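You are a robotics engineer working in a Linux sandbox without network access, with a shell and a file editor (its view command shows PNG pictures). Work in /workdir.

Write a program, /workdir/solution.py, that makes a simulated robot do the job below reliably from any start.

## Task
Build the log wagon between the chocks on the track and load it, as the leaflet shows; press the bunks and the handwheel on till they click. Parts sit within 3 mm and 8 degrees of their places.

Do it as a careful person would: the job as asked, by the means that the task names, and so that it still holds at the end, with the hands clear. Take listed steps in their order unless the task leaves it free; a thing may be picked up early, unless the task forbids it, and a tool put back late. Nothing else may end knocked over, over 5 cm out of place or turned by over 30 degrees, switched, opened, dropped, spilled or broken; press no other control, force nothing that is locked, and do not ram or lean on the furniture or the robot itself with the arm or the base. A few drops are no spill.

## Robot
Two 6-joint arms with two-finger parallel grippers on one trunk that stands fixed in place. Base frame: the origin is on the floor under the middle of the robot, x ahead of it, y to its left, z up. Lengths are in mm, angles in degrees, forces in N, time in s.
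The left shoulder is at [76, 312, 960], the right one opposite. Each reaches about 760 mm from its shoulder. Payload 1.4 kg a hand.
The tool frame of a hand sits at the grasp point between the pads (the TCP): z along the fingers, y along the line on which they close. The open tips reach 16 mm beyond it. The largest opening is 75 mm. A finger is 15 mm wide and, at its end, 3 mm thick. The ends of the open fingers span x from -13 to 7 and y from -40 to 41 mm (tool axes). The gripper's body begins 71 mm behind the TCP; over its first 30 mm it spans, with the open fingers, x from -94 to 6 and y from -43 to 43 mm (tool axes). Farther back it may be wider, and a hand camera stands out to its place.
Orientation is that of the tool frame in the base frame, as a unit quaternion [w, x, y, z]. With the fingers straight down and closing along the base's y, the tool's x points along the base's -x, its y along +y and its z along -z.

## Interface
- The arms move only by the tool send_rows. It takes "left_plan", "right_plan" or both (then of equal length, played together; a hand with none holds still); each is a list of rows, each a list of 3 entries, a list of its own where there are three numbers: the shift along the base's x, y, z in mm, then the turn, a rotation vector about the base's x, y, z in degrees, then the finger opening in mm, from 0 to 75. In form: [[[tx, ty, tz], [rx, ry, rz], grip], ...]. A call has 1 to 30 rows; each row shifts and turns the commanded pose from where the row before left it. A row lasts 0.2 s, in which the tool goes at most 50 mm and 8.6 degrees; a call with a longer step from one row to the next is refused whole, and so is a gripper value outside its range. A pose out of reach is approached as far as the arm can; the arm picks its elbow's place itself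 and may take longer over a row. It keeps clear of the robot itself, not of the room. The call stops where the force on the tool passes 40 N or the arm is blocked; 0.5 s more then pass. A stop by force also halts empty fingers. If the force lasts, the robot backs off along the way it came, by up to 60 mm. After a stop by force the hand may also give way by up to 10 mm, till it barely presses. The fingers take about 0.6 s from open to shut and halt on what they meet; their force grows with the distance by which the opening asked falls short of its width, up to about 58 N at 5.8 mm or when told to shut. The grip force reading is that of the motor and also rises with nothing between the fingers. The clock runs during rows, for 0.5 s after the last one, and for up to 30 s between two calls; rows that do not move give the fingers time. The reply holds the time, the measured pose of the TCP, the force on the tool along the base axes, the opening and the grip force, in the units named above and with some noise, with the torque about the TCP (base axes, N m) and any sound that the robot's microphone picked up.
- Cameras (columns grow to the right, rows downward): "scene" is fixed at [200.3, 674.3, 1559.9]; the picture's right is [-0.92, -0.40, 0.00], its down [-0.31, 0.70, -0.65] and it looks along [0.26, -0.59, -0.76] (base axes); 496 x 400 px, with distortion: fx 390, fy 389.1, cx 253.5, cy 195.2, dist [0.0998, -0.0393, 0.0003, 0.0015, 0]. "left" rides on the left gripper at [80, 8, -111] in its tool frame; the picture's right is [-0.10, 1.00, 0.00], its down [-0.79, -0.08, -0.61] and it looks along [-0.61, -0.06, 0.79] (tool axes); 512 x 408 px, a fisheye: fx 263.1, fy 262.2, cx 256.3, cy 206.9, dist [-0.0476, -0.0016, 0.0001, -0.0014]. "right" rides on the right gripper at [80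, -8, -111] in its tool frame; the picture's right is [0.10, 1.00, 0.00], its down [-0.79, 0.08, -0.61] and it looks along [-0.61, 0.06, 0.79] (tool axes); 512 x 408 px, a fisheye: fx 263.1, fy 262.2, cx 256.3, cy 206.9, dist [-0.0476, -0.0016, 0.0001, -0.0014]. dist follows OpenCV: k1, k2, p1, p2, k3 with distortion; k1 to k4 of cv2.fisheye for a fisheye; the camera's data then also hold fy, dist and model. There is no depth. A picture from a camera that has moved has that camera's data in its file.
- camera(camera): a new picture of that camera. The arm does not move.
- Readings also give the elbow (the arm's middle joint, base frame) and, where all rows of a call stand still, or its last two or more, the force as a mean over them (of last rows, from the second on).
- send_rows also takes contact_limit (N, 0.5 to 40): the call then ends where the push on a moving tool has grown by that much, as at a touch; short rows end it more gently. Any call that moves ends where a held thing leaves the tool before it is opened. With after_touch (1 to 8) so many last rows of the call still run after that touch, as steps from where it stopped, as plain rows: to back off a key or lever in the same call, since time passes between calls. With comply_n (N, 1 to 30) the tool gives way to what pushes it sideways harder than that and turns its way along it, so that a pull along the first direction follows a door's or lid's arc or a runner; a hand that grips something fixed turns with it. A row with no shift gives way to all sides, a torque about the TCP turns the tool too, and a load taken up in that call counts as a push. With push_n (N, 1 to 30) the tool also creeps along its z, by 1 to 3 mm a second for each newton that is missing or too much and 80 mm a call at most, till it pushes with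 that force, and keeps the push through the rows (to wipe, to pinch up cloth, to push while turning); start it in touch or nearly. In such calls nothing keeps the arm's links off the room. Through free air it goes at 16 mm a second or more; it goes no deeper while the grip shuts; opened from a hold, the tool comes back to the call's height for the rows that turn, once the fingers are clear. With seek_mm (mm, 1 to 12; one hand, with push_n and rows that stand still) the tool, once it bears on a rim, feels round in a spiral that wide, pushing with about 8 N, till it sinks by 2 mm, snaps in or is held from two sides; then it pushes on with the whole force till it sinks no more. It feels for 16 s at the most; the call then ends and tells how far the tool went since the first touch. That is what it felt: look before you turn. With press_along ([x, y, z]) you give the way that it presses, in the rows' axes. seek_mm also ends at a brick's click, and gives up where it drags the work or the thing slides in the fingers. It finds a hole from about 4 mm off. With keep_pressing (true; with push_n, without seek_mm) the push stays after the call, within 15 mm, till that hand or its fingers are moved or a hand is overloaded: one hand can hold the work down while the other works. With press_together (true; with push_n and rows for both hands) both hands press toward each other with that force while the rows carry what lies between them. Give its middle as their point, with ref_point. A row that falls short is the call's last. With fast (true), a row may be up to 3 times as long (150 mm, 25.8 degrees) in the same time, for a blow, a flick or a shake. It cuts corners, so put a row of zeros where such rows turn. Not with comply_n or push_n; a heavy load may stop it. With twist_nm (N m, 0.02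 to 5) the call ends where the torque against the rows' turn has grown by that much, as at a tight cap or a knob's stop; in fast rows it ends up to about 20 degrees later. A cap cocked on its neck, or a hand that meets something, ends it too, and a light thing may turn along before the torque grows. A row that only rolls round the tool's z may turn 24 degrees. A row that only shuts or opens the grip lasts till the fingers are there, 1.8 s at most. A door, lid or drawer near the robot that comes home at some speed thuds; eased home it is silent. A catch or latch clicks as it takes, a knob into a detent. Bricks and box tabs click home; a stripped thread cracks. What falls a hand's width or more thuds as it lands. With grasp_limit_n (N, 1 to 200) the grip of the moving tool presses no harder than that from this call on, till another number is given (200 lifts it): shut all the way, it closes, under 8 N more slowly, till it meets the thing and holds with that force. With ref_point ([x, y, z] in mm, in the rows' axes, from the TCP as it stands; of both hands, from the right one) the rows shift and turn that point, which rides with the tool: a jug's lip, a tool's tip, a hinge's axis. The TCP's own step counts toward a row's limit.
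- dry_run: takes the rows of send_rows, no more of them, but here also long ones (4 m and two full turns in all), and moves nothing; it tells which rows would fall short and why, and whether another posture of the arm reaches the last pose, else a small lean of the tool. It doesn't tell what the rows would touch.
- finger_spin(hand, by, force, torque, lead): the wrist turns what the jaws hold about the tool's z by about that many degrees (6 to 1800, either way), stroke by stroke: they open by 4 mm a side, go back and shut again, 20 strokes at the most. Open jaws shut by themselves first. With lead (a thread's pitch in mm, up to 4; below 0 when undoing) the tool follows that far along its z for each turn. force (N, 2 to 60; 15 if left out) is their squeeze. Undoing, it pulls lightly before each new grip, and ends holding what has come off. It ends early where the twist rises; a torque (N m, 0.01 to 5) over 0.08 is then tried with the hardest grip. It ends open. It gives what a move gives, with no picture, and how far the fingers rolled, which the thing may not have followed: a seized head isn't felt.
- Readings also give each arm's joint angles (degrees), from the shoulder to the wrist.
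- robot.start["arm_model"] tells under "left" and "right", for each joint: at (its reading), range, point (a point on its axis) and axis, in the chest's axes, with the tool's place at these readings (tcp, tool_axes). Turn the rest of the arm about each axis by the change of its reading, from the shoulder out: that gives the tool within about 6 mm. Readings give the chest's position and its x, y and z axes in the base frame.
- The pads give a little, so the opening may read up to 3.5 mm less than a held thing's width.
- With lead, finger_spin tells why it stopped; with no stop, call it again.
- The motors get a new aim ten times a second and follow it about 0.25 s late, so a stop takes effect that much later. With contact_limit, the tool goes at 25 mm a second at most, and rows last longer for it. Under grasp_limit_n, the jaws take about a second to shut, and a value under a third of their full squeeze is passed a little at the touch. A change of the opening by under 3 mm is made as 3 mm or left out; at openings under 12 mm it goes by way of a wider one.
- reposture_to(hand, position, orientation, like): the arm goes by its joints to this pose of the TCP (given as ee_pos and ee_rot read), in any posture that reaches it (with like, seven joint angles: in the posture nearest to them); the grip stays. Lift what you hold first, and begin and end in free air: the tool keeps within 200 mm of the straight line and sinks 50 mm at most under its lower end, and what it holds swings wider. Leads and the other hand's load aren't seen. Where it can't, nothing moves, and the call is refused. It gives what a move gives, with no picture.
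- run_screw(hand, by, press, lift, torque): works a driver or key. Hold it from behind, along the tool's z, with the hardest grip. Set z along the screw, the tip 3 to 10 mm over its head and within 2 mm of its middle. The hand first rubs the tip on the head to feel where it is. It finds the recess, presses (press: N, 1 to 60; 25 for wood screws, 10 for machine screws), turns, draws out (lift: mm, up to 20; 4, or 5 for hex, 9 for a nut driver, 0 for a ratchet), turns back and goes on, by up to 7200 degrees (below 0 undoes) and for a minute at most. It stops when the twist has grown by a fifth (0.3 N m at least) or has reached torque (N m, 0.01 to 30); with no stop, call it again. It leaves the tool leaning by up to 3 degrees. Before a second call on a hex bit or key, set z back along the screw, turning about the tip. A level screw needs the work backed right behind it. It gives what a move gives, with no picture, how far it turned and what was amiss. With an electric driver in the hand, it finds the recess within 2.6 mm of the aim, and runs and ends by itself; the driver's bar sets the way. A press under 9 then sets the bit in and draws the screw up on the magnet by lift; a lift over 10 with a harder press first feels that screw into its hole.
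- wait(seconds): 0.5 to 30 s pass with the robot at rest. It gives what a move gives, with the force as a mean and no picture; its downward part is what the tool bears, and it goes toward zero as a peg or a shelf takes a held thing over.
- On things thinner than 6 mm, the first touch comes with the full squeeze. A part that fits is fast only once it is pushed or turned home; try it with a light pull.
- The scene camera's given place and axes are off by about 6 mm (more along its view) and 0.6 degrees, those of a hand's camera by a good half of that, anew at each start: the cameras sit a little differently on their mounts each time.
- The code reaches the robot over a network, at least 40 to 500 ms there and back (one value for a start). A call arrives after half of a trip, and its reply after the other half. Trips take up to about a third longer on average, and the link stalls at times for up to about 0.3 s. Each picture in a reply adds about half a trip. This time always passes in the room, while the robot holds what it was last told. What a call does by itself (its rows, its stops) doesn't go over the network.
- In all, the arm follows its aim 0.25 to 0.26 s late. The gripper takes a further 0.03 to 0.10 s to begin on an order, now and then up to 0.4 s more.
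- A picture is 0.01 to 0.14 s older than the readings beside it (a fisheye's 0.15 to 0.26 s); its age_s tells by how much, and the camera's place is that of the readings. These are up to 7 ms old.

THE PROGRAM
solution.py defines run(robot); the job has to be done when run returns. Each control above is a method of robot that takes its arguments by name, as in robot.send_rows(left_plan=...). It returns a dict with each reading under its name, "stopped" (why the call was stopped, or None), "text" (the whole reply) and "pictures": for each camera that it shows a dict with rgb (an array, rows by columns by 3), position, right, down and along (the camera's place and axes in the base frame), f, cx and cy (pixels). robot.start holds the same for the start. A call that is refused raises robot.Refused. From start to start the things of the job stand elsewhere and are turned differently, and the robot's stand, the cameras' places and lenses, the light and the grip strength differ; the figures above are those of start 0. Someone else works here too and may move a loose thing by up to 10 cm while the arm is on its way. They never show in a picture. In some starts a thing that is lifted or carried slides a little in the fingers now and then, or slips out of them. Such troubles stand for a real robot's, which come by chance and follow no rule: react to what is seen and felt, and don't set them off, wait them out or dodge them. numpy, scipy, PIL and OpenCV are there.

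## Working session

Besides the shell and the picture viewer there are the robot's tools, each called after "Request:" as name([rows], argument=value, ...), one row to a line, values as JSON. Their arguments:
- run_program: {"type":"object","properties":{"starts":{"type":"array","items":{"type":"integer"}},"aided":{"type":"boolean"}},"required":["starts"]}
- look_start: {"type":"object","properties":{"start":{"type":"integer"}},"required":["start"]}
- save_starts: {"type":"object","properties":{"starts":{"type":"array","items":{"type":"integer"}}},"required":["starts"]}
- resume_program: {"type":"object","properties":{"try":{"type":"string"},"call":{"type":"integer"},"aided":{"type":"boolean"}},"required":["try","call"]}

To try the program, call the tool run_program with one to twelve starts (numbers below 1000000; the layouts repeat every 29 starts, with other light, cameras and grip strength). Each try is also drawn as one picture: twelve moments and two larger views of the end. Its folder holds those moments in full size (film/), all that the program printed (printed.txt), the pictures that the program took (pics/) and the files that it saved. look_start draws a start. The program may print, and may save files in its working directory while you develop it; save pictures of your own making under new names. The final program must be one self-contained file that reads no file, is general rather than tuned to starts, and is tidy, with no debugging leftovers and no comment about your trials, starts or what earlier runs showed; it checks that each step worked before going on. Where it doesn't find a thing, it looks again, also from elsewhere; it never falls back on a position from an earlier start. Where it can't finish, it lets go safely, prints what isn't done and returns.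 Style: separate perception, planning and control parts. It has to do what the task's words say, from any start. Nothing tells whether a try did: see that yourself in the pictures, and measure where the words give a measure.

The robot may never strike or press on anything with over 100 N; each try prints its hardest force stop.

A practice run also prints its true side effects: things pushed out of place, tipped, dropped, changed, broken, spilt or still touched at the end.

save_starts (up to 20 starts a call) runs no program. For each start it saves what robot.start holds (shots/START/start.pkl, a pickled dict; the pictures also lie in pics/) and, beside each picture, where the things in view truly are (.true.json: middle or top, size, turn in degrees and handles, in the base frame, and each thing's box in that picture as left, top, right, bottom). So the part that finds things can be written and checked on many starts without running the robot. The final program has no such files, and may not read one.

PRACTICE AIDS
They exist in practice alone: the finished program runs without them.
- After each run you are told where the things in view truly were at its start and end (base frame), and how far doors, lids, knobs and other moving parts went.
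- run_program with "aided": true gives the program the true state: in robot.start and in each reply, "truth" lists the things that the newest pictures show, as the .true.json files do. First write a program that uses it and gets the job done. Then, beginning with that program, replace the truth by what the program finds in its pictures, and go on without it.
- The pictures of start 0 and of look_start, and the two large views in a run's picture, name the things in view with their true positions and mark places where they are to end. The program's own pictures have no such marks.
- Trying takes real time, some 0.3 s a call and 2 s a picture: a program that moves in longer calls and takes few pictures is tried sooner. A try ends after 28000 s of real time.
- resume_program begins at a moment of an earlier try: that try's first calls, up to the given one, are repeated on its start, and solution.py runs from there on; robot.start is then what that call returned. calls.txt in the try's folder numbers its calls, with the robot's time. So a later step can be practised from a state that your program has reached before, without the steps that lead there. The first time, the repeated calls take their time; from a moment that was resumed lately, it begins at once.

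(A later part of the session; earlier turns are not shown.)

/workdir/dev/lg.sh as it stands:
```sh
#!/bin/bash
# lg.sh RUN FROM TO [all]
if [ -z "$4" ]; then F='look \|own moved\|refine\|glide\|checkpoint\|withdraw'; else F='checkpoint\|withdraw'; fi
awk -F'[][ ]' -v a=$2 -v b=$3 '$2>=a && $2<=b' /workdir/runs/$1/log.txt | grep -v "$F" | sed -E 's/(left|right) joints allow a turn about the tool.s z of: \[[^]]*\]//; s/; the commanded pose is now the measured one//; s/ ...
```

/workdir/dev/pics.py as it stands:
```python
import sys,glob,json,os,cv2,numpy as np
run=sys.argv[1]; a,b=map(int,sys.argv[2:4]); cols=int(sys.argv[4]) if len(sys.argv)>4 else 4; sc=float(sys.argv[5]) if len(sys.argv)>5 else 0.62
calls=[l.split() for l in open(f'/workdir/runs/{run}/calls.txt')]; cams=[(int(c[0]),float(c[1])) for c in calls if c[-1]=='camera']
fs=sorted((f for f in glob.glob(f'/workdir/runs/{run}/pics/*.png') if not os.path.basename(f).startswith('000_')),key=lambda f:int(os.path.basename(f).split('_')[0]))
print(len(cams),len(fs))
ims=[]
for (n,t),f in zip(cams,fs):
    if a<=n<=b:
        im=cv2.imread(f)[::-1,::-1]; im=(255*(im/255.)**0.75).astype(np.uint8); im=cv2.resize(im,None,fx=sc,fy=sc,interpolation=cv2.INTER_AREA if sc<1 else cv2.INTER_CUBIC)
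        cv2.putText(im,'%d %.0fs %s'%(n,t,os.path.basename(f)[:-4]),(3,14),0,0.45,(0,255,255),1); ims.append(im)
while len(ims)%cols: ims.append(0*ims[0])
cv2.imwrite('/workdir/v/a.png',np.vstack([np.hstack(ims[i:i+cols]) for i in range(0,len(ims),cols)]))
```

Request:
run_program(starts=[152,164,181,193,174,177,184,185,197,198,210,222])

```text
start 152: the program ran to its end; ended at 2184 s after 1278 calls; force stops 0; side effects: none; picture: runs/074_start152/film.png
truly, at the start (base frame, mm): wheelset middle [455.0, -58.0, 768.0], turned -93.0 degrees; wheelset middle [466.0, -119.0, 768.0], turned -88.0 degrees; wagon frame middle [545.0, 455.0, 785.0], turned 0.0 degrees; knuckle coupler middle [574.0, 341.0, 756.0], turned -118.0 degrees; knuckle coupler middle [798.0, 365.0, 748.0], turned -78.0 degrees; stake middle [423.0, 367.0, 783.0], turned -90.0 degrees; stake middle [460.0, 367.0, 783.0], turned -90.0 degrees; stake middle [497.0, 367.0, 783.0], turned -90.0 degrees; stake middle [534.0, 367.0, 783.0], turned -90.0 degrees; log middle [647.0, -142.0, 765.0], turned -93.0 degrees; log middle [591.0, -140.0, 765.0], turned -93.0 degrees; log middle [535.0, -137.0, 765.0], turned -93.0 degrees; log bunk middle [450.0, -174.0, 757.0], turned -93.0 degrees; log bunk middle [448.0, -222.0, 757.0], turned -93.0 degrees; brake handwheel middle [631.0, 375.0, 756.0], turned 55.0 degrees; wheel and log board middle [533.0, -137.0, 748.0], turned -93.0 degrees
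truly, at the end (base frame, mm): wheelset middle [586.0, 202.0, 784.0], turned -90.0 degrees; wheelset middle [586.0, 98.0, 784.0], turned -90.0 degrees; wagon frame middle [586.0, 150.0, 810.0], turned -90.0 degrees; knuckle coupler middle [586.0, 276.0, 803.0], turned 90.0 degrees; knuckle coupler middle [586.0, 24.0, 803.0], turned -90.0 degrees; stake middle [621.0, 202.0, 850.0], turned -121.0 degrees; stake middle [551.0, 202.0, 850.0], turned 125.0 degrees; stake middle [622.0, 98.0, 850.0], turned -135.0 degrees; stake middle [550.0, 98.0, 850.0], turned -137.0 degrees; log middle [586.0, 149.0, 869.0], turned 90.0 degrees; log middle [570.0, 149.0, 845.0], turned -90.0 degrees; log middle [602.0, 151.0, 845.0], turned 90.0 degrees; log bunk middle [586.0, 98.0, 823.0], turned -90.0 degrees; log bunk middle [586.0, 202.0, 823.0], turned -90.0 degrees; brake handwheel middle [560.0, 52.0, 845.0], turned 34.0 degrees; wagon frame board middle [546.0, 415.0, 752.0], turned -90.0 degrees
The wagon is built and loaded.
calls 1278 cpu 337

start 164: the program ran to its end; ended at 1781 s after 1080 calls; force stops 0; side effects: none; picture: runs/074_start164/film.png
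truly, at the start (base frame, mm): wheelset middle [421.0, -128.0, 764.0], turned 0.0 degrees; wheelset middle [458.0, -215.0, 768.0], turned -89.0 degrees; wagon frame middle [560.0, 365.0, 785.0], turned 2.0 degrees; knuckle coupler middle [586.0, 270.0, 756.0], turned 93.0 degrees; knuckle coupler middle [638.0, 292.0, 756.0], turned -86.0 degrees; stake middle [441.0, 273.0, 783.0], turned -88.0 degrees; stake middle [478.0, 274.0, 783.0], turned -88.0 degrees; stake middle [515.0, 275.0, 783.0], turned -88.0 degrees; stake middle [552.0, 276.0, 783.0], turned -88.0 degrees; log middle [654.0, -226.0, 765.0], turned -89.0 degrees; log middle [598.0, -227.0, 765.0], turned -89.0 degrees; log middle [542.0, -228.0, 765.0], turned -89.0 degrees; log bunk middle [459.0, -269.0, 757.0], turned -89.0 degrees; log bunk middle [416.0, -355.0, 755.0], turned 169.0 degrees; brake handwheel middle [679.0, 220.0, 748.0], turned 70.0 degrees; wheel and log board middle [540.0, -228.0, 748.0], turned -89.0 degrees
truly, at the end (base frame, mm): wheelset middle [586.0, 102.0, 784.0], turned 91.0 degrees; wheelset middle [586.0, -2.0, 784.0], turned -89.0 degrees; wagon frame middle [586.0, 50.0, 810.0], turned -89.0 degrees; knuckle coupler middle [584.0, 176.0, 803.0], turned 91.0 degrees; knuckle coupler middle [588.0, -76.0, 803.0], turned -89.0 degrees; stake middle [621.0, -1.0, 850.0], turned -88.0 degrees; stake middle [620.0, 103.0, 850.0], turned -120.0 degrees; stake middle [551.0, -2.0, 850.0], turned 164.0 degrees; stake middle [550.0, 102.0, 850.0], turned -137.0 degrees; log middle [585.0, 50.0, 870.0], turned -88.0 degrees; log middle [569.0, 50.0, 845.0], turned 91.0 degrees; log middle [601.0, 50.0, 845.0], turned -88.0 degrees; log bunk middle [586.0, -2.0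, 823.0], turned -89.0 degrees; log bunk middle [585.0, 102.0, 823.0], turned -89.0 degrees; brake handwheel middle [561.0, -48.0, 845.0], turned 84.0 degrees; wagon frame board middle [562.0, 325.0, 752.0], turned -88.0 degrees
The wagon is built and loaded.
calls 1080 cpu 271

start 181: the program ran to its end; ended at 1966 s after 1249 calls; force stops 0; side effects: none; picture: runs/074_start181/film.png
truly, at the start (base frame, mm): wheelset middle [455.0, -58.0, 768.0], turned -92.0 degrees; wheelset middle [466.0, -119.0, 768.0], turned -88.0 degrees; wagon frame middle [545.0, 455.0, 785.0], turned 0.0 degrees; knuckle coupler middle [574.0, 341.0, 756.0], turned -118.0 degrees; knuckle coupler middle [798.0, 365.0, 748.0], turned -78.0 degrees; stake middle [423.0, 367.0, 783.0], turned -90.0 degrees; stake middle [460.0, 367.0, 783.0], turned -90.0 degrees; stake middle [497.0, 367.0, 783.0], turned -90.0 degrees; stake middle [534.0, 367.0, 783.0], turned -90.0 degrees; log middle [647.0, -142.0, 765.0], turned -92.0 degrees; log middle [591.0, -140.0, 765.0], turned -92.0 degrees; log middle [535.0, -137.0, 765.0], turned -92.0 degrees; log bunk middle [450.0, -173.0, 757.0], turned -93.0 degrees; log bunk middle [448.0, -221.0, 757.0], turned -93.0 degrees; brake handwheel middle [631.0, 375.0, 756.0], turned 55.0 degrees; wheel and log board middle [533.0, -137.0, 748.0], turned -92.0 degrees
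truly, at the end (base frame, mm): wheelset middle [586.0, 202.0, 784.0], turned -90.0 degrees; wheelset middle [586.0, 98.0, 784.0], turned -90.0 degrees; wagon frame middle [586.0, 150.0, 810.0], turned -90.0 degrees; knuckle coupler middle [586.0, 276.0, 803.0], turned 90.0 degrees; knuckle coupler middle [587.0, 24.0, 803.0], turned -90.0 degrees; stake middle [622.0, 98.0, 850.0], turned -122.0 degrees; stake middle [621.0, 202.0, 850.0], turned -153.0 degrees; stake middle [551.0, 98.0, 850.0], turned -119.0 degrees; stake middle [551.0, 202.0, 850.0], turned -179.0 degrees; log middle [587.0, 150.0, 871.0], turned 90.0 degrees; log middle [602.0, 150.0, 845.0], turned 90.0 degrees; log middle [572.0, 149.0, 845.0], turned -90.0 degrees; log bunk middle [586.0, 98.0, 823.0], turned -90.0 degrees; log bunk middle [586.0, 202.0, 823.0], turned -90.0 degrees; brake handwheel middle [561.0, 52.0, 845.0], turned 10.0 degrees; wagon frame board middle [546.0, 415.0, 752.0], turned -90.0 degrees
The wagon is built and loaded.
calls 1249 cpu 316

start 193: the program ran to its end; ended at 1784 s after 1074 calls; force stops 0; side effects: none; picture: runs/074_start193/film.png
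truly, at the start (base frame, mm): wheelset middle [421.0, -128.0, 764.0], turned 0.0 degrees; wheelset middle [458.0, -215.0, 768.0], turned -89.0 degrees; wagon frame middle [560.0, 365.0, 785.0], turned 2.0 degrees; knuckle coupler middle [586.0, 270.0, 756.0], turned 93.0 degrees; knuckle coupler middle [638.0, 292.0, 756.0], turned -86.0 degrees; stake middle [441.0, 273.0, 783.0], turned -88.0 degrees; stake middle [478.0, 274.0, 783.0], turned -88.0 degrees; stake middle [515.0, 275.0, 783.0], turned -88.0 degrees; stake middle [552.0, 276.0, 783.0], turned -88.0 degrees; log middle [654.0, -226.0, 765.0], turned -89.0 degrees; log middle [598.0, -227.0, 765.0], turned -89.0 degrees; log middle [542.0, -228.0, 765.0], turned -89.0 degrees; log bunk middle [459.0, -269.0, 757.0], turned -89.0 degrees; log bunk middle [416.0, -355.0, 755.0], turned 169.0 degrees; brake handwheel middle [679.0, 220.0, 748.0], turned 70.0 degrees; wagon frame board middle [561.0, 325.0, 752.0], turned -88.0 degrees
truly, at the end (base frame, mm): wheelset middle [585.0, 102.0, 784.0], turned 90.0 degrees; wheelset middle [586.0, -2.0, 784.0], turned -90.0 degrees; wagon frame middle [586.0, 50.0, 810.0], turned -90.0 degrees; knuckle coupler middle [585.0, 176.0, 803.0], turned 90.0 degrees; knuckle coupler middle [586.0, -76.0, 803.0], turned -90.0 degrees; stake middle [551.0, -1.0, 850.0], turned -136.0 degrees; stake middle [621.0, -2.0, 850.0], turned -166.0 degrees; stake middle [621.0, 102.0, 850.0], turned 151.0 degrees; stake middle [550.0, 102.0, 850.0], turned -162.0 degrees; log middle [585.0, 51.0, 869.0], turned 90.0 degrees; log middle [569.0, 50.0, 845.0], turned 91.0 degrees; log middle [602.0, 50.0, 845.0], turned -90.0 degrees; log bunk middle [586.0, -2.0, 823.0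], turned -91.0 degrees; log bunk middle [586.0, 102.0, 823.0], turned 91.0 degrees; brake handwheel middle [560.0, -48.0, 845.0], turned 47.0 degrees; wagon frame board middle [562.0, 325.0, 752.0], turned -88.0 degrees
The wagon is built and loaded.
calls 1074 cpu 255

start 174: the program ran to its end; ended at 1724 s after 1038 calls; force stops 0; side effects: none; picture: runs/074_start174/film.png
truly, at the start (base frame, mm): wheelset middle [405.0, -98.0, 764.0], turned -116.0 degrees; wheelset middle [468.0, -175.0, 768.0], turned -89.0 degrees; wagon frame middle [511.0, 403.0, 785.0], turned 5.0 degrees; knuckle coupler middle [551.0, 319.0, 756.0], turned -85.0 degrees; knuckle coupler middle [700.0, 369.0, 748.0], turned 62.0 degrees; stake middle [398.0, 304.0, 783.0], turned -85.0 degrees; stake middle [435.0, 308.0, 783.0], turned -85.0 degrees; stake middle [471.0, 311.0, 783.0], turned -85.0 degrees; stake middle [508.0, 315.0, 783.0], turned -85.0 degrees; log middle [664.0, -186.0, 765.0], turned -89.0 degrees; log middle [608.0, -187.0, 765.0], turned -89.0 degrees; log middle [552.0, -188.0, 765.0], turned -89.0 degrees; log bunk middle [469.0, -229.0, 757.0], turned -89.0 degrees; log bunk middle [432.0, -272.0, 757.0], turned -93.0 degrees; brake handwheel middle [751.0, 351.0, 748.0], turned -46.0 degrees; wagon frame board middle [515.0, 363.0, 752.0], turned -85.0 degrees
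truly, at the end (base frame, mm): wheelset middle [586.0, 152.0, 784.0], turned -90.0 degrees; wheelset middle [586.0, 48.0, 784.0], turned -90.0 degrees; wagon frame middle [586.0, 100.0, 810.0], turned -90.0 degrees; knuckle coupler middle [586.0, 226.0, 803.0], turned 90.0 degrees; knuckle coupler middle [586.0, -26.0, 803.0], turned -90.0 degrees; stake middle [622.0, 152.0, 850.0], turned -23.0 degrees; stake middle [621.0, 47.0, 850.0], turned -56.0 degrees; stake middle [551.0, 49.0, 850.0], turned -54.0 degrees; stake middle [551.0, 151.0, 850.0], turned -122.0 degrees; log middle [586.0, 100.0, 870.0], turned 90.0 degrees; log middle [571.0, 100.0, 845.0], turned -90.0 degrees; log middle [601.0, 100.0, 845.0], turned 90.0 degrees; log bunk middle [586.0, 48.0, 823.0], turned -91.0 degrees; log bunk middle [586.0, 152.0, 823.0], turned 91.0 degrees; brake handwheel middle [560.0, 2.0, 845.0], turned -160.0 degrees; wagon frame board middle [515.0, 363.0, 752.0], turned -85.0 degrees
The wagon is built and loaded.
calls 1038 cpu 259

start 177: the program ran to its end; ended at 1917 s after 1215 calls; force stops 0; side effects: none; picture: runs/074_start177/film.png
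truly, at the start (base frame, mm): wheelset middle [393.0, -135.0, 764.0], turned 67.0 degrees; wheelset middle [462.0, -210.0, 768.0], turned -88.0 degrees; wagon frame middle [527.0, 367.0, 785.0], turned -2.0 degrees; knuckle coupler middle [573.0, 291.0, 756.0], turned 164.0 degrees; knuckle coupler middle [786.0, 347.0, 748.0], turned 69.0 degrees; stake middle [401.0, 284.0, 783.0], turned -92.0 degrees; stake middle [438.0, 283.0, 783.0], turned -92.0 degrees; stake middle [475.0, 281.0, 783.0], turned -92.0 degrees; stake middle [512.0, 280.0, 783.0], turned -92.0 degrees; log middle [658.0, -217.0, 765.0], turned -88.0 degrees; log middle [604.0, -289.0, 765.0], turned 90.0 degrees; log middle [546.0, -221.0, 765.0], turned -88.0 degrees; log bunk middle [464.0, -264.0, 757.0], turned -88.0 degrees; log bunk middle [431.0, -349.0, 755.0], turned 168.0 degrees; brake handwheel middle [700.0, 243.0, 748.0], turned -175.0 degrees; wagon frame board middle [525.0, 327.0, 752.0], turned -92.0 degrees
truly, at the end (base frame, mm): wheelset middle [586.0, 102.0, 784.0], turned 90.0 degrees; wheelset middle [586.0, -2.0, 784.0], turned -90.0 degrees; wagon frame middle [587.0, 50.0, 810.0], turned -90.0 degrees; knuckle coupler middle [587.0, 175.0, 803.0], turned 90.0 degrees; knuckle coupler middle [587.0, -76.0, 803.0], turned -90.0 degrees; stake middle [552.0, 102.0, 850.0], turned -163.0 degrees; stake middle [552.0, -2.0, 850.0], turned -30.0 degrees; stake middle [622.0, 101.0, 850.0], turned 173.0 degrees; stake middle [622.0, -3.0, 850.0], turned -136.0 degrees; log middle [588.0, 50.0, 870.0], turned -90.0 degrees; log middle [573.0, 49.0, 845.0], turned 90.0 degrees; log middle [603.0, 49.0, 845.0], turned -90.0 degrees; log bunk middle [587.0, -2.0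, 823.0], turned -91.0 degrees; log bunk middle [587.0, 102.0, 823.0], turned -91.0 degrees; brake handwheel middle [561.0, -48.0, 845.0], turned 127.0 degrees; wagon frame board middle [526.0, 327.0, 752.0], turned -92.0 degrees
The wagon is built and loaded.
calls 1215 cpu 277

start 184: the program ran to its end; ended at 2164 s after 1461 calls; force stops 0; side effects: none; picture: runs/074_start184/film.png
truly, at the start (base frame, mm): wheelset middle [468.0, -58.0, 764.0], turned -158.0 degrees; wheelset middle [458.0, -162.0, 768.0], turned -94.0 degrees; wagon frame middle [535.0, 418.0, 785.0], turned -7.0 degrees; knuckle coupler middle [557.0, 327.0, 756.0], turned -97.0 degrees; knuckle coupler middle [622.0, 309.0, 756.0], turned 129.0 degrees; stake middle [403.0, 344.0, 783.0], turned -97.0 degrees; stake middle [440.0, 340.0, 783.0], turned -97.0 degrees; stake middle [477.0, 336.0, 783.0], turned -97.0 degrees; stake middle [514.0, 331.0, 783.0], turned -97.0 degrees; log middle [652.0, -189.0, 765.0], turned -94.0 degrees; log middle [596.0, -185.0, 765.0], turned -94.0 degrees; log middle [541.0, -181.0, 765.0], turned -94.0 degrees; log bunk middle [377.0, -110.0, 751.0], turned 171.0 degrees; log bunk middle [451.0, -264.0, 757.0], turned -94.0 degrees; brake handwheel middle [791.0, 355.0, 748.0], turned 89.0 degrees; wagon frame board middle [530.0, 378.0, 752.0], turned -97.0 degrees
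truly, at the end (base frame, mm): wheelset middle [585.0, 152.0, 784.0], turned -90.0 degrees; wheelset middle [586.0, 48.0, 784.0], turned -90.0 degrees; wagon frame middle [586.0, 100.0, 810.0], turned -90.0 degrees; knuckle coupler middle [586.0, -26.0, 803.0], turned -90.0 degrees; knuckle coupler middle [586.0, 226.0, 803.0], turned 90.0 degrees; stake middle [623.0, 48.0, 850.0], turned 124.0 degrees; stake middle [550.0, 47.0, 850.0], turned -136.0 degrees; stake middle [622.0, 152.0, 850.0], turned -152.0 degrees; stake middle [550.0, 152.0, 850.0], turned -91.0 degrees; log middle [586.0, 100.0, 869.0], turned -90.0 degrees; log middle [603.0, 100.0, 845.0], turned -89.0 degrees; log middle [569.0, 100.0, 845.0], turned -90.0 degrees; log bunk middle [586.0, 48.0, 823.0], turned 91.0 degrees; log bunk middle [586.0, 152.0, 823.0], turned -90.0 degrees; brake handwheel middle [560.0, 2.0, 845.0], turned 75.0 degrees; wagon frame board middle [532.0, 378.0, 752.0], turned -96.0 degrees
The wagon is built and loaded.
calls 1461 cpu 321

start 185: the program ran to its end; ended at 1764 s after 1187 calls; force stops 0; side effects: none; picture: runs/074_start185/film.png
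truly, at the start (base frame, mm): wheelset middle [397.0, -181.0, 764.0], turned -73.0 degrees; wheelset middle [412.0, -270.0, 764.0], turned 106.0 degrees; wagon frame middle [528.0, 364.0, 785.0], turned -8.0 degrees; knuckle coupler middle [442.0, 260.0, 756.0], turned 175.0 degrees; knuckle coupler middle [763.0, 291.0, 748.0], turned -74.0 degrees; stake middle [395.0, 294.0, 783.0], turned -98.0 degrees; stake middle [432.0, 289.0, 783.0], turned -98.0 degrees; stake middle [468.0, 284.0, 783.0], turned -98.0 degrees; stake middle [505.0, 279.0, 783.0], turned -98.0 degrees; log middle [665.0, -234.0, 765.0], turned -87.0 degrees; log middle [609.0, -237.0, 765.0], turned -87.0 degrees; log middle [553.0, -240.0, 765.0], turned -87.0 degrees; log bunk middle [450.0, -101.0, 749.0], turned -83.0 degrees; log bunk middle [473.0, -332.0, 757.0], turned -87.0 degrees; brake handwheel middle [701.0, 314.0, 748.0], turned -105.0 degrees; wagon frame board middle [523.0, 325.0, 752.0], turned -98.0 degrees
truly, at the end (base frame, mm): wheelset middle [585.0, 102.0, 784.0], turned 91.0 degrees; wheelset middle [586.0, -2.0, 784.0], turned 91.0 degrees; wagon frame middle [586.0, 50.0, 810.0], turned -89.0 degrees; knuckle coupler middle [585.0, 175.0, 803.0], turned 91.0 degrees; knuckle coupler middle [587.0, -76.0, 803.0], turned -89.0 degrees; stake middle [621.0, 102.0, 850.0], turned 171.0 degrees; stake middle [550.0, 101.0, 850.0], turned -61.0 degrees; stake middle [622.0, -2.0, 850.0], turned -103.0 degrees; stake middle [551.0, -3.0, 850.0], turned -87.0 degrees; log middle [585.0, 50.0, 870.0], turned -90.0 degrees; log middle [569.0, 49.0, 845.0], turned 90.0 degrees; log middle [601.0, 49.0, 845.0], turned -90.0 degrees; log bunk middle [585.0, 102.0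, 823.0], turned -89.0 degrees; log bunk middle [587.0, -2.0, 823.0], turned -90.0 degrees; brake handwheel middle [561.0, -49.0, 845.0], turned -115.0 degrees; wagon frame board middle [524.0, 322.0, 752.0], turned -97.0 degrees
The wagon is built and loaded.
calls 1187 cpu 274

start 197: the program ran to its end; ended at 2184 s after 1120 calls; force stops 0; side effects: none; picture: runs/074_start197/film.png
truly, at the start (base frame, mm): wheelset middle [414.0, -152.0, 760.0], turned 99.0 degrees; wheelset middle [463.0, -261.0, 768.0], turned -90.0 degrees; wagon frame middle [530.0, 302.0, 785.0], turned -1.0 degrees; knuckle coupler middle [525.0, 182.0, 756.0], turned -23.0 degrees; knuckle coupler middle [788.0, 208.0, 748.0], turned 149.0 degrees; stake middle [406.0, 217.0, 783.0], turned -91.0 degrees; stake middle [443.0, 216.0, 783.0], turned -91.0 degrees; stake middle [480.0, 215.0, 783.0], turned -91.0 degrees; stake middle [517.0, 214.0, 783.0], turned -91.0 degrees; log middle [659.0, -275.0, 765.0], turned -90.0 degrees; log middle [603.0, -275.0, 765.0], turned -90.0 degrees; log middle [547.0, -275.0, 765.0], turned -90.0 degrees; log bunk middle [463.0, -315.0, 757.0], turned -90.0 degrees; log bunk middle [488.0, -390.0, 756.0], turned 16.0 degrees; brake handwheel middle [669.0, 206.0, 756.0], turned -97.0 degrees; wheel and log board middle [545.0, -275.0, 748.0], turned -90.0 degrees
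truly, at the end (base frame, mm): wheelset middle [585.0, 52.0, 784.0], turned 91.0 degrees; wheelset middle [586.0, -52.0, 784.0], turned -89.0 degrees; wagon frame middle [586.0, 0.0, 810.0], turned -89.0 degrees; knuckle coupler middle [583.0, 126.0, 803.0], turned 91.0 degrees; knuckle coupler middle [588.0, -126.0, 803.0], turned -89.0 degrees; stake middle [622.0, -52.0, 850.0], turned 179.0 degrees; stake middle [549.0, 52.0, 850.0], turned 171.0 degrees; stake middle [551.0, -53.0, 850.0], turned 128.0 degrees; stake middle [620.0, 52.0, 850.0], turned -89.0 degrees; log middle [587.0, 1.0, 870.0], turned -89.0 degrees; log middle [571.0, -2.0, 845.0], turned 91.0 degrees; log middle [602.0, -1.0, 845.0], turned -89.0 degrees; log bunk middle [585.0, 52.0, 823.0], turned -89.0 degrees; log bunk middle [587.0, -52.0, 823.0], turned 91.0 degrees; brake handwheel middle [561.0, -99.0, 845.0], turned -144.0 degrees; wagon frame board middle [529.0, 262.0, 752.0], turned -91.0 degrees
The wagon is built and loaded.
calls 1120 cpu 259

start 198: the program ran to its end; ended at 1981 s after 1173 calls; force stops 0; side effects: none; picture: runs/074_start198/film.png
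truly, at the start (base frame, mm): wheelset middle [417.0, -25.0, 764.0], turned -129.0 degrees; wheelset middle [447.0, -132.0, 768.0], turned -86.0 degrees; wagon frame middle [526.0, 453.0, 785.0], turned 0.0 degrees; knuckle coupler middle [557.0, 365.0, 756.0], turned -90.0 degrees; knuckle coupler middle [776.0, 391.0, 748.0], turned -51.0 degrees; stake middle [403.0, 366.0, 783.0], turned -90.0 degrees; stake middle [440.0, 365.0, 783.0], turned -90.0 degrees; stake middle [477.0, 365.0, 783.0], turned -90.0 degrees; stake middle [514.0, 365.0, 783.0], turned -90.0 degrees; log middle [644.0, -132.0, 765.0], turned -86.0 degrees; log middle [588.0, -136.0, 765.0], turned -86.0 degrees; log middle [532.0, -140.0, 765.0], turned -86.0 degrees; log bunk middle [451.0, -186.0, 757.0], turned -86.0 degrees; log bunk middle [454.0, -234.0, 757.0], turned -86.0 degrees; brake handwheel middle [702.0, 370.0, 748.0], turned -144.0 degrees; wheel and log board middle [530.0, -140.0, 748.0], turned -86.0 degrees
truly, at the end (base frame, mm): wheelset middle [586.0, 202.0, 784.0], turned -90.0 degrees; wheelset middle [585.0, 98.0, 784.0], turned -90.0 degrees; wagon frame middle [586.0, 149.0, 810.0], turned -90.0 degrees; knuckle coupler middle [585.0, 275.0, 803.0], turned 90.0 degrees; knuckle coupler middle [586.0, 24.0, 803.0], turned -90.0 degrees; stake middle [550.0, 202.0, 850.0], turned -40.0 degrees; stake middle [621.0, 201.0, 850.0], turned -174.0 degrees; stake middle [621.0, 97.0, 850.0], turned -168.0 degrees; stake middle [550.0, 98.0, 850.0], turned -126.0 degrees; log middle [585.0, 149.0, 870.0], turned 90.0 degrees; log middle [569.0, 149.0, 845.0], turned -90.0 degrees; log middle [601.0, 149.0, 845.0], turned -90.0 degrees; log bunk middle [586.0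, 97.0, 823.0], turned 89.0 degrees; log bunk middle [586.0, 201.0, 823.0], turned 89.0 degrees; brake handwheel middle [560.0, 51.0, 845.0], turned 131.0 degrees; wagon frame board middle [526.0, 413.0, 752.0], turned -90.0 degrees
The wagon is built and loaded.
calls 1173 cpu 322

start 210: the program ran to its end; ended at 2209 s after 1234 calls; force stops 0; side effects: none; picture: runs/074_start210/film.png
truly, at the start (base frame, mm): wheelset middle [455.0, -58.0, 768.0], turned -92.0 degrees; wheelset middle [466.0, -119.0, 768.0], turned -88.0 degrees; wagon frame middle [545.0, 455.0, 785.0], turned 0.0 degrees; knuckle coupler middle [574.0, 341.0, 756.0], turned -118.0 degrees; knuckle coupler middle [798.0, 365.0, 748.0], turned -78.0 degrees; stake middle [423.0, 367.0, 783.0], turned -90.0 degrees; stake middle [460.0, 367.0, 783.0], turned -90.0 degrees; stake middle [497.0, 367.0, 783.0], turned -90.0 degrees; stake middle [534.0, 367.0, 783.0], turned -90.0 degrees; log middle [647.0, -142.0, 765.0], turned -92.0 degrees; log middle [591.0, -140.0, 765.0], turned -92.0 degrees; log middle [535.0, -137.0, 765.0], turned -92.0 degrees; log bunk middle [450.0, -173.0, 757.0], turned -93.0 degrees; log bunk middle [448.0, -221.0, 757.0], turned -93.0 degrees; brake handwheel middle [631.0, 375.0, 756.0], turned 55.0 degrees; wheel and log board middle [533.0, -137.0, 748.0], turned -92.0 degrees
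truly, at the end (base frame, mm): wheelset middle [586.0, 202.0, 784.0], turned -90.0 degrees; wheelset middle [586.0, 98.0, 784.0], turned -90.0 degrees; wagon frame middle [586.0, 150.0, 810.0], turned -90.0 degrees; knuckle coupler middle [586.0, 276.0, 803.0], turned 90.0 degrees; knuckle coupler middle [586.0, 24.0, 803.0], turned -90.0 degrees; stake middle [621.0, 98.0, 850.0], turned -100.0 degrees; stake middle [621.0, 202.0, 850.0], turned 21.0 degrees; stake middle [550.0, 98.0, 850.0], turned -121.0 degrees; stake middle [551.0, 201.0, 850.0], turned -149.0 degrees; log middle [585.0, 150.0, 870.0], turned -91.0 degrees; log middle [570.0, 150.0, 845.0], turned -91.0 degrees; log middle [601.0, 150.0, 845.0], turned -90.0 degrees; log bunk middle [586.0, 98.0, 823.0], turned -90.0 degrees; log bunk middle [586.0, 202.0, 823.0], turned -89.0 degrees; brake handwheel middle [560.0, 52.0, 845.0], turned 35.0 degrees; wagon frame board middle [547.0, 415.0, 752.0], turned -90.0 degrees
The wagon is built and loaded.
calls 1234 cpu 345

start 222: the program ran to its end; ended at 2253 s after 1175 calls; force stops 0; side effects: none; picture: runs/074_start222/film.png
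truly, at the start (base frame, mm): wheelset middle [421.0, -128.0, 764.0], turned 0.0 degrees; wheelset middle [458.0, -215.0, 768.0], turned -89.0 degrees; wagon frame middle [560.0, 365.0, 785.0], turned 2.0 degrees; knuckle coupler middle [586.0, 270.0, 756.0], turned 93.0 degrees; knuckle coupler middle [638.0, 292.0, 756.0], turned -86.0 degrees; stake middle [441.0, 273.0, 783.0], turned -88.0 degrees; stake middle [478.0, 274.0, 783.0], turned -88.0 degrees; stake middle [515.0, 275.0, 783.0], turned -88.0 degrees; stake middle [552.0, 276.0, 783.0], turned -88.0 degrees; log middle [654.0, -226.0, 765.0], turned -89.0 degrees; log middle [598.0, -227.0, 765.0], turned -89.0 degrees; log middle [542.0, -228.0, 765.0], turned -89.0 degrees; log bunk middle [459.0, -269.0, 757.0], turned -89.0 degrees; log bunk middle [416.0, -355.0, 755.0], turned 169.0 degrees; brake handwheel middle [679.0, 220.0, 748.0], turned 70.0 degrees; wheel and log board middle [540.0, -228.0, 748.0], turned -89.0 degrees
truly, at the end (base frame, mm): wheelset middle [585.0, 102.0, 784.0], turned 90.0 degrees; wheelset middle [585.0, -2.0, 784.0], turned -90.0 degrees; wagon frame middle [585.0, 50.0, 810.0], turned -91.0 degrees; knuckle coupler middle [587.0, 176.0, 803.0], turned 89.0 degrees; knuckle coupler middle [584.0, -76.0, 803.0], turned -91.0 degrees; stake middle [620.0, -2.0, 850.0], turned 104.0 degrees; stake middle [548.0, -1.0, 850.0], turned -73.0 degrees; stake middle [621.0, 102.0, 850.0], turned -46.0 degrees; stake middle [549.0, 103.0, 850.0], turned -50.0 degrees; log middle [584.0, 50.0, 870.0], turned 90.0 degrees; log middle [568.0, 50.0, 845.0], turned 89.0 degrees; log middle [600.0, 49.0, 845.0], turned -89.0 degrees; log bunk middle [585.0, -1.0, 823.0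], turned -91.0 degrees; log bunk middle [586.0, 102.0, 823.0], turned -90.0 degrees; brake handwheel middle [558.0, -47.0, 845.0], turned 46.0 degrees; wagon frame board middle [562.0, 325.0, 752.0], turned -88.0 degrees
The wagon is built and loaded.
calls 1175 cpu 280
```

```bash
cd /workdir; for d in runs/074_*; do echo "== $d snaps $(grep -c 'heard:.*snap' $d/log.txt) clip $(grep -c CLIP $d/log.txt) force>8 $(grep -c FORCE $d/log.txt)"; grep -h "PRINT" $d/log.txt | grep -v "calls\|The wagon" | cut -c1-120; grep -h FORCE $d/log.txt | awk '{if ($5>=11) print}' | cut -c1-130 | head -8; done; echo; cat runs/074_*/log.txt | grep CLIP | sed -E 's/^[^C]*//' | sort | uniq -c | sort -rn | head -20
```

```text
== runs/074_start152 snaps 3 clip 0 force>8 11
[160 80s] PRINT frame: the left arm was stopped: stopped in row 6 (left hand): the held thing left the tool; the command
== runs/074_start164 snaps 3 clip 0 force>8 3
[74 47s] PRINT left wheelset: the left arm was stopped: stopped in row 6 (left hand): the held thing left the tool; the 
[342 121s] PRINT right coupler: the coupler is not where it was
== runs/074_start174 snaps 3 clip 0 force>8 4
== runs/074_start177 snaps 3 clip 0 force>8 6
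[812 183s] PRINT far stake of the left bunk: the frame is not where it was
== runs/074_start181 snaps 3 clip 0 force>8 15
== runs/074_start184 snaps 3 clip 0 force>8 7
[946 217s] PRINT far stake of the right bunk: the far stake of the right bunk can't be put in with this grip
[946 217s] PRINT far stake of the right bunk: the far stake of the right bunk can't be put in with this grip
[1217 263s] PRINT far log: the right arm was stopped: stopped in row 9 (right hand): the held thing left the tool; the c
== runs/074_start185 snaps 3 clip 0 force>8 5
== runs/074_start193 snaps 3 clip 0 force>8 5
== runs/074_start197 snaps 3 clip 0 force>8 11
[294 101s] PRINT right coupler: the stake is not where it was
[296 101s] PRINT right coupler: the left arm was stopped: stopped in row 30 (left hand): the held thing left the tool; t
== runs/074_start198 snaps 3 clip 1 force>8 2
== runs/074_start210 snaps 3 clip 0 force>8 9
[875 215s] PRINT near stake of the right bunk: the near stake of the right bunk can't be put in with this grip
[875 215s] PRINT near stake of the right bunk: the near stake of the right bunk can't be put in with this grip
[1002 239s] PRINT far log: the right arm was stopped: stopped in row 6 (right hand): the held thing left the tool; the c
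== runs/074_start222 snaps 4 clip 0 force>8 10
[768 196s] PRINT right bunk: the right bunk did not click
[811 200s] PRINT right bunk: the right bunk did not click
[1146 273s] PRINT last look: the stake is not where it was

      1 CLIP left [0.  0.  0.6 0.  0.  0. ]
```

```bash
cd /workdir && cat runs/074_*/log.txt | grep FORCE | awk '{print $5, $NF}' | sort -n | awk '{a[$1]=a[$1]" "$2} END{for(k in a) print k, a[k]}' | sort -n | cut -c1-220; for s in 152 181 210; do echo == $s; grep -n "FIND stake\|PLAN right coupler\|RAKED\|RESULT borrowed\| search " runs/074_start$s/log.txt | cut -d: -f2- | sed -E 's/array//g; s/ +/ /g' | cut -c1-230 | head -14; done
```

```text
8  0.4 0.6 0.8 0.8 0.9 1.0 1.2 1.3 1.4 1.5 1.5 1.6 1.6 1.7 1.7 1.9 1.9 1.9 1.9 2.1 2.1 2.1 2.1 2.1 2.1 2.2 2.2 2.3 2.3 2.3 2.4 2.4 2.4 2.4 2.4 2.5 2.5 2.7 2.8 2.8 2.9 2.9 2.9 2.9 3.2 3.3 3.4 3.4 3.5 3.6 4.2 4.2 4.4 4.5
9  0.7 1.1 1.4 1.5 1.7 1.7 1.7 1.9 1.9 2.1 2.1 2.2 2.2 2.4 2.4 2.5 2.5 2.6 2.6 2.7 2.8 2.8 3.0 3.5 3.6 3.6 3.7 3.9 4.1 4.2 4.3 4.5
10  2.8 2.9
== 152
[40 17s] FIND stake 4 9 views -> [([429.19, 365.35, 781.89]), ([466.15, 365.34, 782.23]), ([503.03, 365.24, 782.56]), ([539.87, 365.25, 782.32])] 0
[166 83s] search [550.21 452.72 750. ]
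[301 128s] PLAN right coupler NONE 0.1s
[308 129s] search [804.14 363.4 742. ]
[308 129s] PLAN right coupler NONE 0.1s
[416 144s] rake RAKED [694.58 282.36 747.87] r 634
[453 148s] run RESULT borrowed stake [-0.22 -0.46 -0.11] 0.5
[460 149s] search [465.87 365.92 751.86]
[460 155s] PLAN right coupler [694.58 282.36 747.87] left cost 10.8 take [ 0.53 -0.46 -0.71] 34 put [-0. -0.71 -0.71] 30 stage [435.77 149.19 742. ] 5.6s
[486 162s] PLAN right coupler [436.07 149.3 747.93] left cost 7.1 take [ 0.64 0.01 -0.77] 19 put [ 0.64 -0. -0.77] 20 stage None 4.5s
== 181
[40 16s] FIND stake 4 9 views -> [([430.44, 365.59, 781.68]), ([504.24, 365.47, 783.53]), ([467.29, 365.47, 782.34]), ([541.04, 365.48, 783.59])] 0
[282 96s] PLAN right coupler NONE 0.1s
[289 97s] search [805.48 363.59 742. ]
[289 97s] PLAN right coupler NONE 0.1s
[368 107s] rake RAKED [711.5 290.64 747.64] r 651
[409 112s] run RESULT borrowed stake [-0.08 -0.3 0.06] 0.5
[416 113s] search [540.96 365.38 751.88]
[416 118s] PLAN right coupler [711.5 290.64 747.64] left cost 10.4 take [ 0.6 -0.47 -0.64] 34 put [ 0.38 -0.66 -0.64] 30 stage [436.92 149. 742. ] 4.4s
[443 124s] PLAN right coupler [436.42 150.91 747.66] left cost 7.1 take [ 0.55 0.32 -0.77] 19 put [ 0.64 -0. -0.77] 20 stage None 4.0s
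== 210
[40 16s] FIND stake 4 9 views -> [([431.22, 364. , 779.7 ]), ([467.95, 363.81, 782.21]), ([504.78, 363.71, 783.98]), ([541.38, 363.86, 784.38])] 0
[249 108s] PLAN right coupler NONE 0.1s
[256 110s] search [806.23 362.12 742. ]
[256 110s] PLAN right coupler NONE 0.1s
[351 122s] rake RAKED [691.22 270.48 747.61] r 630
[393 126s] run RESULT borrowed stake [ 0.11 -0.33 -0.06] 0.1
[401 127s] search [467.96 363.8 751.67]
[401 130s] PLAN right coupler [691.22 270.48 747.61] left cost 6.0 take [ 0.61 -0.35 -0.71] 44 put [-0.35 -0.61 -0.71] 34 stage [392.35 36.64 742.05] 2.9s
[433 134s] search [395.7 35.75 742.01]
[433 139s] PLAN right coupler [395.46 35.91 748. ] left cost 7.1 take [ 0.58 -0.36 -0.73] 19 put [ 0.64 0. -0.77] 20 stage None 4.8s
[891 217s] FIND stake 1 3 views -> [] 1
[891 218s] FIND stake 1 3 views -> [([437.87, 146.61, 771.7 ])] 1
[891 218s] search [437.96 146.74 741.7 ]
[1008 241s] search [ 543.86 -140.18 765.25]
```

```bash
cd /workdir && python dev/pics.py 071_start152 486 560 6 0.5
```

```text
236 236
```

View /workdir/v/a.png

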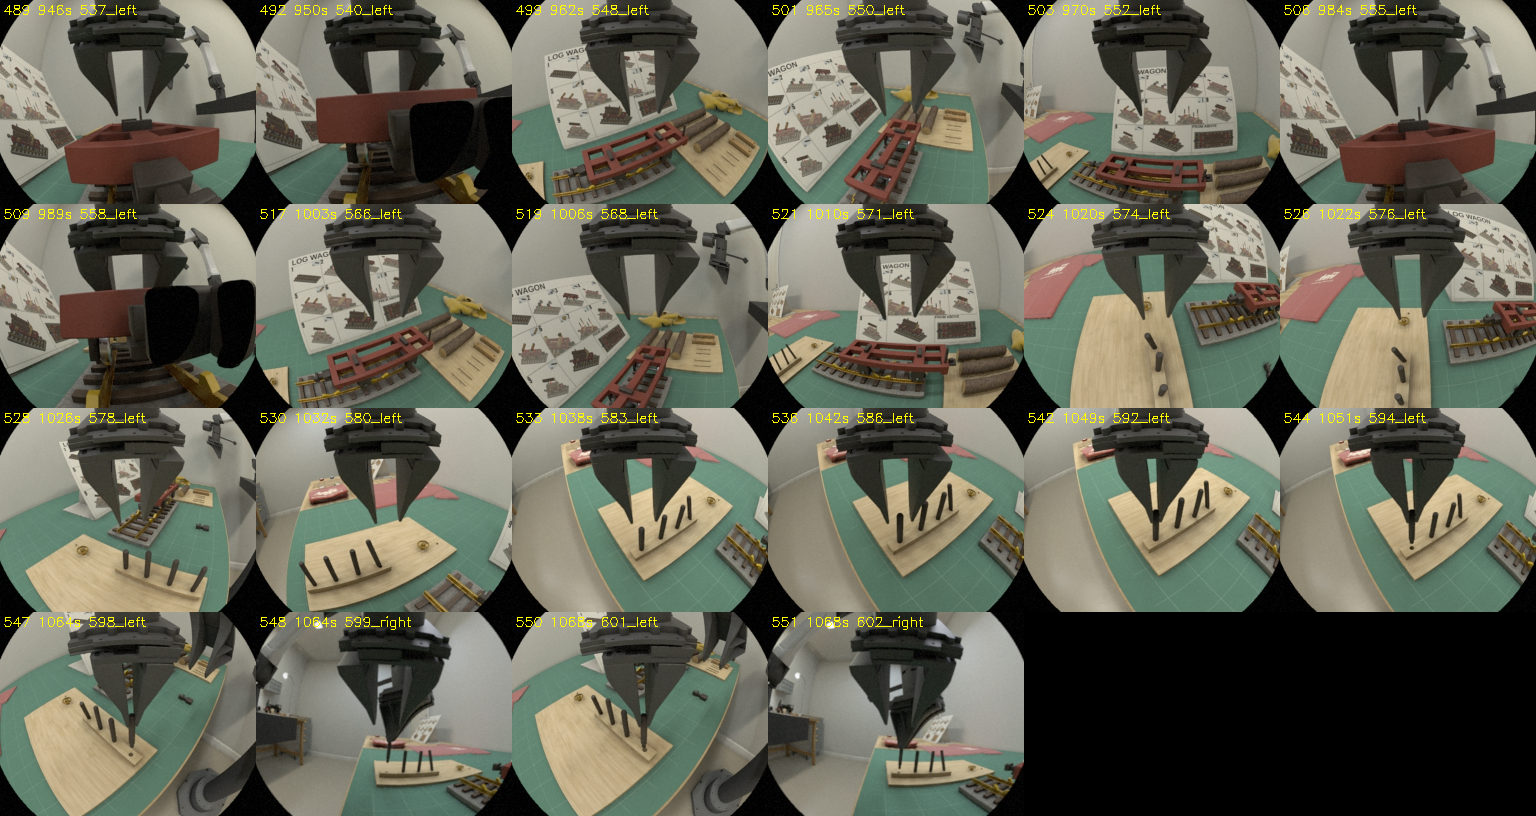

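```bash
cd /workdir && W=190 dev/lg.sh 074_start222 560 860 | grep -v "FORCE\| bear " | head -70; echo ......; W=190 dev/lg.sh 074_start177 795 835 a | head -50
```

```text
565 lower 2 [-0.04 0.35 1.9 ] 1.0 [-3.6 1.7 1.8]
567 let_go [ 0.7 -0.4 -2.5]
569 run RESULT handwheel [2.4 1.02 0.42] 0.4
569 PLAN snapping ('cost 0.0 0.6', [0.32, 0.39, -0.86], [0.22, -0.27, -0.94], [572.0, 103.0, 831.0]) 0.7s
596 >> send_rows {} None / heard: snap
600 let_go [ 0. -0.9 -2. ]
603 run SNAPPED handwheel [ 1.04 -0.37 0.63] 0.6
603 PLAN far stake of the right bunk [426.25 273.2 782.13] left cost 1.6 take [ 0.69 0.14 -0.71] 24 put [ 0.66 -0.25 -0.71] 16 stage None 0.2s
617 take opening 7.0
632 align [-0.3 -0.52 7.99] 0.5
638 lower 5.5 [-0.08 0.33 5.93] 0.2 [ 1.4 -0.8 0.6]
644 lower 2 [-0.13 0.26 1.31] 0.3 [ 1.1 -0.3 0.8]
646 let_go [-3.5 1.5 -2.8]
648 run RESULT far stake of the right bunk [ 0.46 0.46 -0.92] 0.1
648 PLAN far stake of the left bunk [500.27 275.49 782.71] left cost 0.8 take [ 0.4 -0.41 -0.82] 24 put [ 0.54 -0.19 -0.82] 16 stage None 0.2s
663 take opening 6.6
675 align [-0.25 -0.34 10.2 ] 0.9
681 lower 5.5 [-0.23 -0.22 5.85] 1.0 [ 3.1 -1. -0.6]
690 lower 2 [-0.15 0.38 1.11] 0.2 [ 5.2 -1.2 3.7]
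691 >> send_rows {} None / heard: pop
692 >> send_rows {} None / heard: snap
692 let_go [-1.3 0.3 0.8]
694 run RESULT far stake of the left bunk [-0.14 -0.14 -0.52] 0.2
728 find_unsnapped UNSNAPPED [('left bunk', True, [-0.2, -0.3, 0.3]), ('right bunk', False, [-0.3, -0.2, 0.5]), ('handwheel', True, [0.7, -0.7, 0.4])]
728 PLAN snapping ('cost 0.0 1.4', [0.64, 0.0, -0.77], [0.31, -0.39, -0.87], [573.0, 102.0, 829.0]) 0.8s
765 let_go [ 0.4 -0.1 -1.1]
768 PRINT right bunk: the right bunk did not click
769 PLAN snapping ('cost 0.0 1.4', [0.64, 0.0, -0.77], [0.31, -0.39, -0.87], [572.0, 102.0, 829.0]) 0.7s
808 let_go [ 0.6 -0.5 -2.1]
811 PRINT right bunk: the right bunk did not click
811 PLAN snapping ('cost 0.0 1.4', [0.64, -0.0, -0.77], [0.31, -0.39, -0.87], [571.0, 103.0, 829.0]) 0.7s
853 let_go [-3. -2.6 -1.3]
856 run SNAPPED right bunk [-0.1 0.13 0.29] 0.5
856 PLAN near stake of the right bunk [463.32 274.38 782.35] left cost 0.5 take [ 0.35 -0.36 -0.87] 24 put [ 0.38 -0.33 -0.86] 16 stage None 0.1s
......
795 look 794 left share 0.96 innov [ 0.39 0.16 0.02 -0.09 0.06 0.05] doubt 0.30
795 look 795 right share 0.82 innov [-0.1 0.07 -0.06 -0.04 0.07 0.01] doubt 0.48
795 stake 0.68/57 0.76/47 own moved [ 0.57 0.05 -0.42 -0.05 0.74 0.03] at [632.99 97.25 835.91]
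795 frame 0.82/449 0.64/198 own moved [ 0.03 0.03 -0.18 0.09 0.04 0.05] at [599.45 45.62 774.52]
795 bunk 0.84/145 0.63/137 own moved [-0.17 -0.14 0.19 -0.1 -0.06 -0.01] at [599.16 97.88 815.98]
800 glide left left 2.0 off [ 0.54 -0.32] F [ 2.3 -1.6 1.8] 5 calls
804 glide left left -0.5 off [-0.2 0.17] F [-1. 0.2 0.5] 4 calls
804 align [-0.17 -0.2 10.05] 0.7
810 glide left left 3.0 off [ 4. -1.18] F [ 4.8 -2.5 3.2] 6 calls
812 look 811 left share 0.96 innov [ 0.57 0.44 0.94 0.02 -0.24 0.05] doubt 0.32
812 look 812 right share 0.87 innov [-0.07 0.23 -0.11 -0. 0.03 0.04] doubt 0.49
812 stake 0.66/51 0.74/42 own moved [-0.53 -0.04 0.15 0.04 -0.52 -0.04] at [639.39 96.55 829.95]
812 frame MISSING 0.20/441 0.15/183 own moved [0. 0. 0. 0. 0. 0.] at [599.4 45.59 774.53]
812 bunk 0.60/143 0.38/129 own moved [ 0.31 0.4 1.53 -1.57 -0. 1.39] at [599.5 97.53 817.53]
812 PRINT far stake of the left bunk: the frame is not where it was
817 look 817 right share 0.93 innov [-0.08 -0.17 -0.62 -0.32 -0.1 -0.09] doubt 0.55
819 look 819 right share 0.91 innov [-0.13 -0.1 -0.73 -0.18 -0.12 -0.01] doubt 0.61
821 look 821 right share 0.92 innov [ 0.27 -0.84 0.36 0.05 0.05 -0.03] doubt 0.81
821 search [598.69 45.53 774.34]
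826 look 825 left share 0.96 innov [-0.95 -0.03 -0.64 0.07 0.14 -0.08] doubt 0.35
826 look 826 right share 0.81 innov [-0.12 0.52 0.18 -0.03 -0.08 0.14] doubt 0.56
826 stake 0.65/57 0.76/48 own moved [-0. -0. 0.32 0. -0.14 -0.01] at [634.66 97.1 847.35]
826 frame 0.84/433 0.68/184 own moved [-0.23 0.07 0.34 0.17 0.18 0.13] at [598.79 45.69 774.69]
826 bunk 0.87/116 0.62/112 own moved [-0.18 -0.12 -1.82 1.59 0.1 -1.53] at [598.79 97.78 815.9 ]
827 FORCE left 9 [ 8.2 -2.3 0.6] learn True 5 held stake lag 1.7
829 look 828 left share 0.96 innov [ 0.41 0.09 -0.49 -0.04 0.1 -0.01] doubt 0.27
829 look 829 right share 0.79 innov [-0.03 0.15 -0.39 -0.15 0.03 -0. ] doubt 0.45
829 stake 0.65/57 0.71/50 own moved [-0.13 0.04 -0.06 -0.05 0.01 0.03] at [633.53 98.84 834.59]
829 frame 0.84/455 0.67/184 own moved [ 0.12 0.01 0.03 -0. -0.07 -0.05] at [598.76 45.49 774.72]
829 bunk 0.84/121 0.63/112 own moved [-0.06 -0.11 0.09 0.12 -0.04 0.2 ] at [598.69 97.68 815.97]
831 glide left left -0.8 off [-0.68 0.53] F [ 7.4 -2.1 0.4] 2 calls
835 glide left left -0.3 off [-0.94 0.14] F [ 6.2 -2.4 0.4] 4 calls
```

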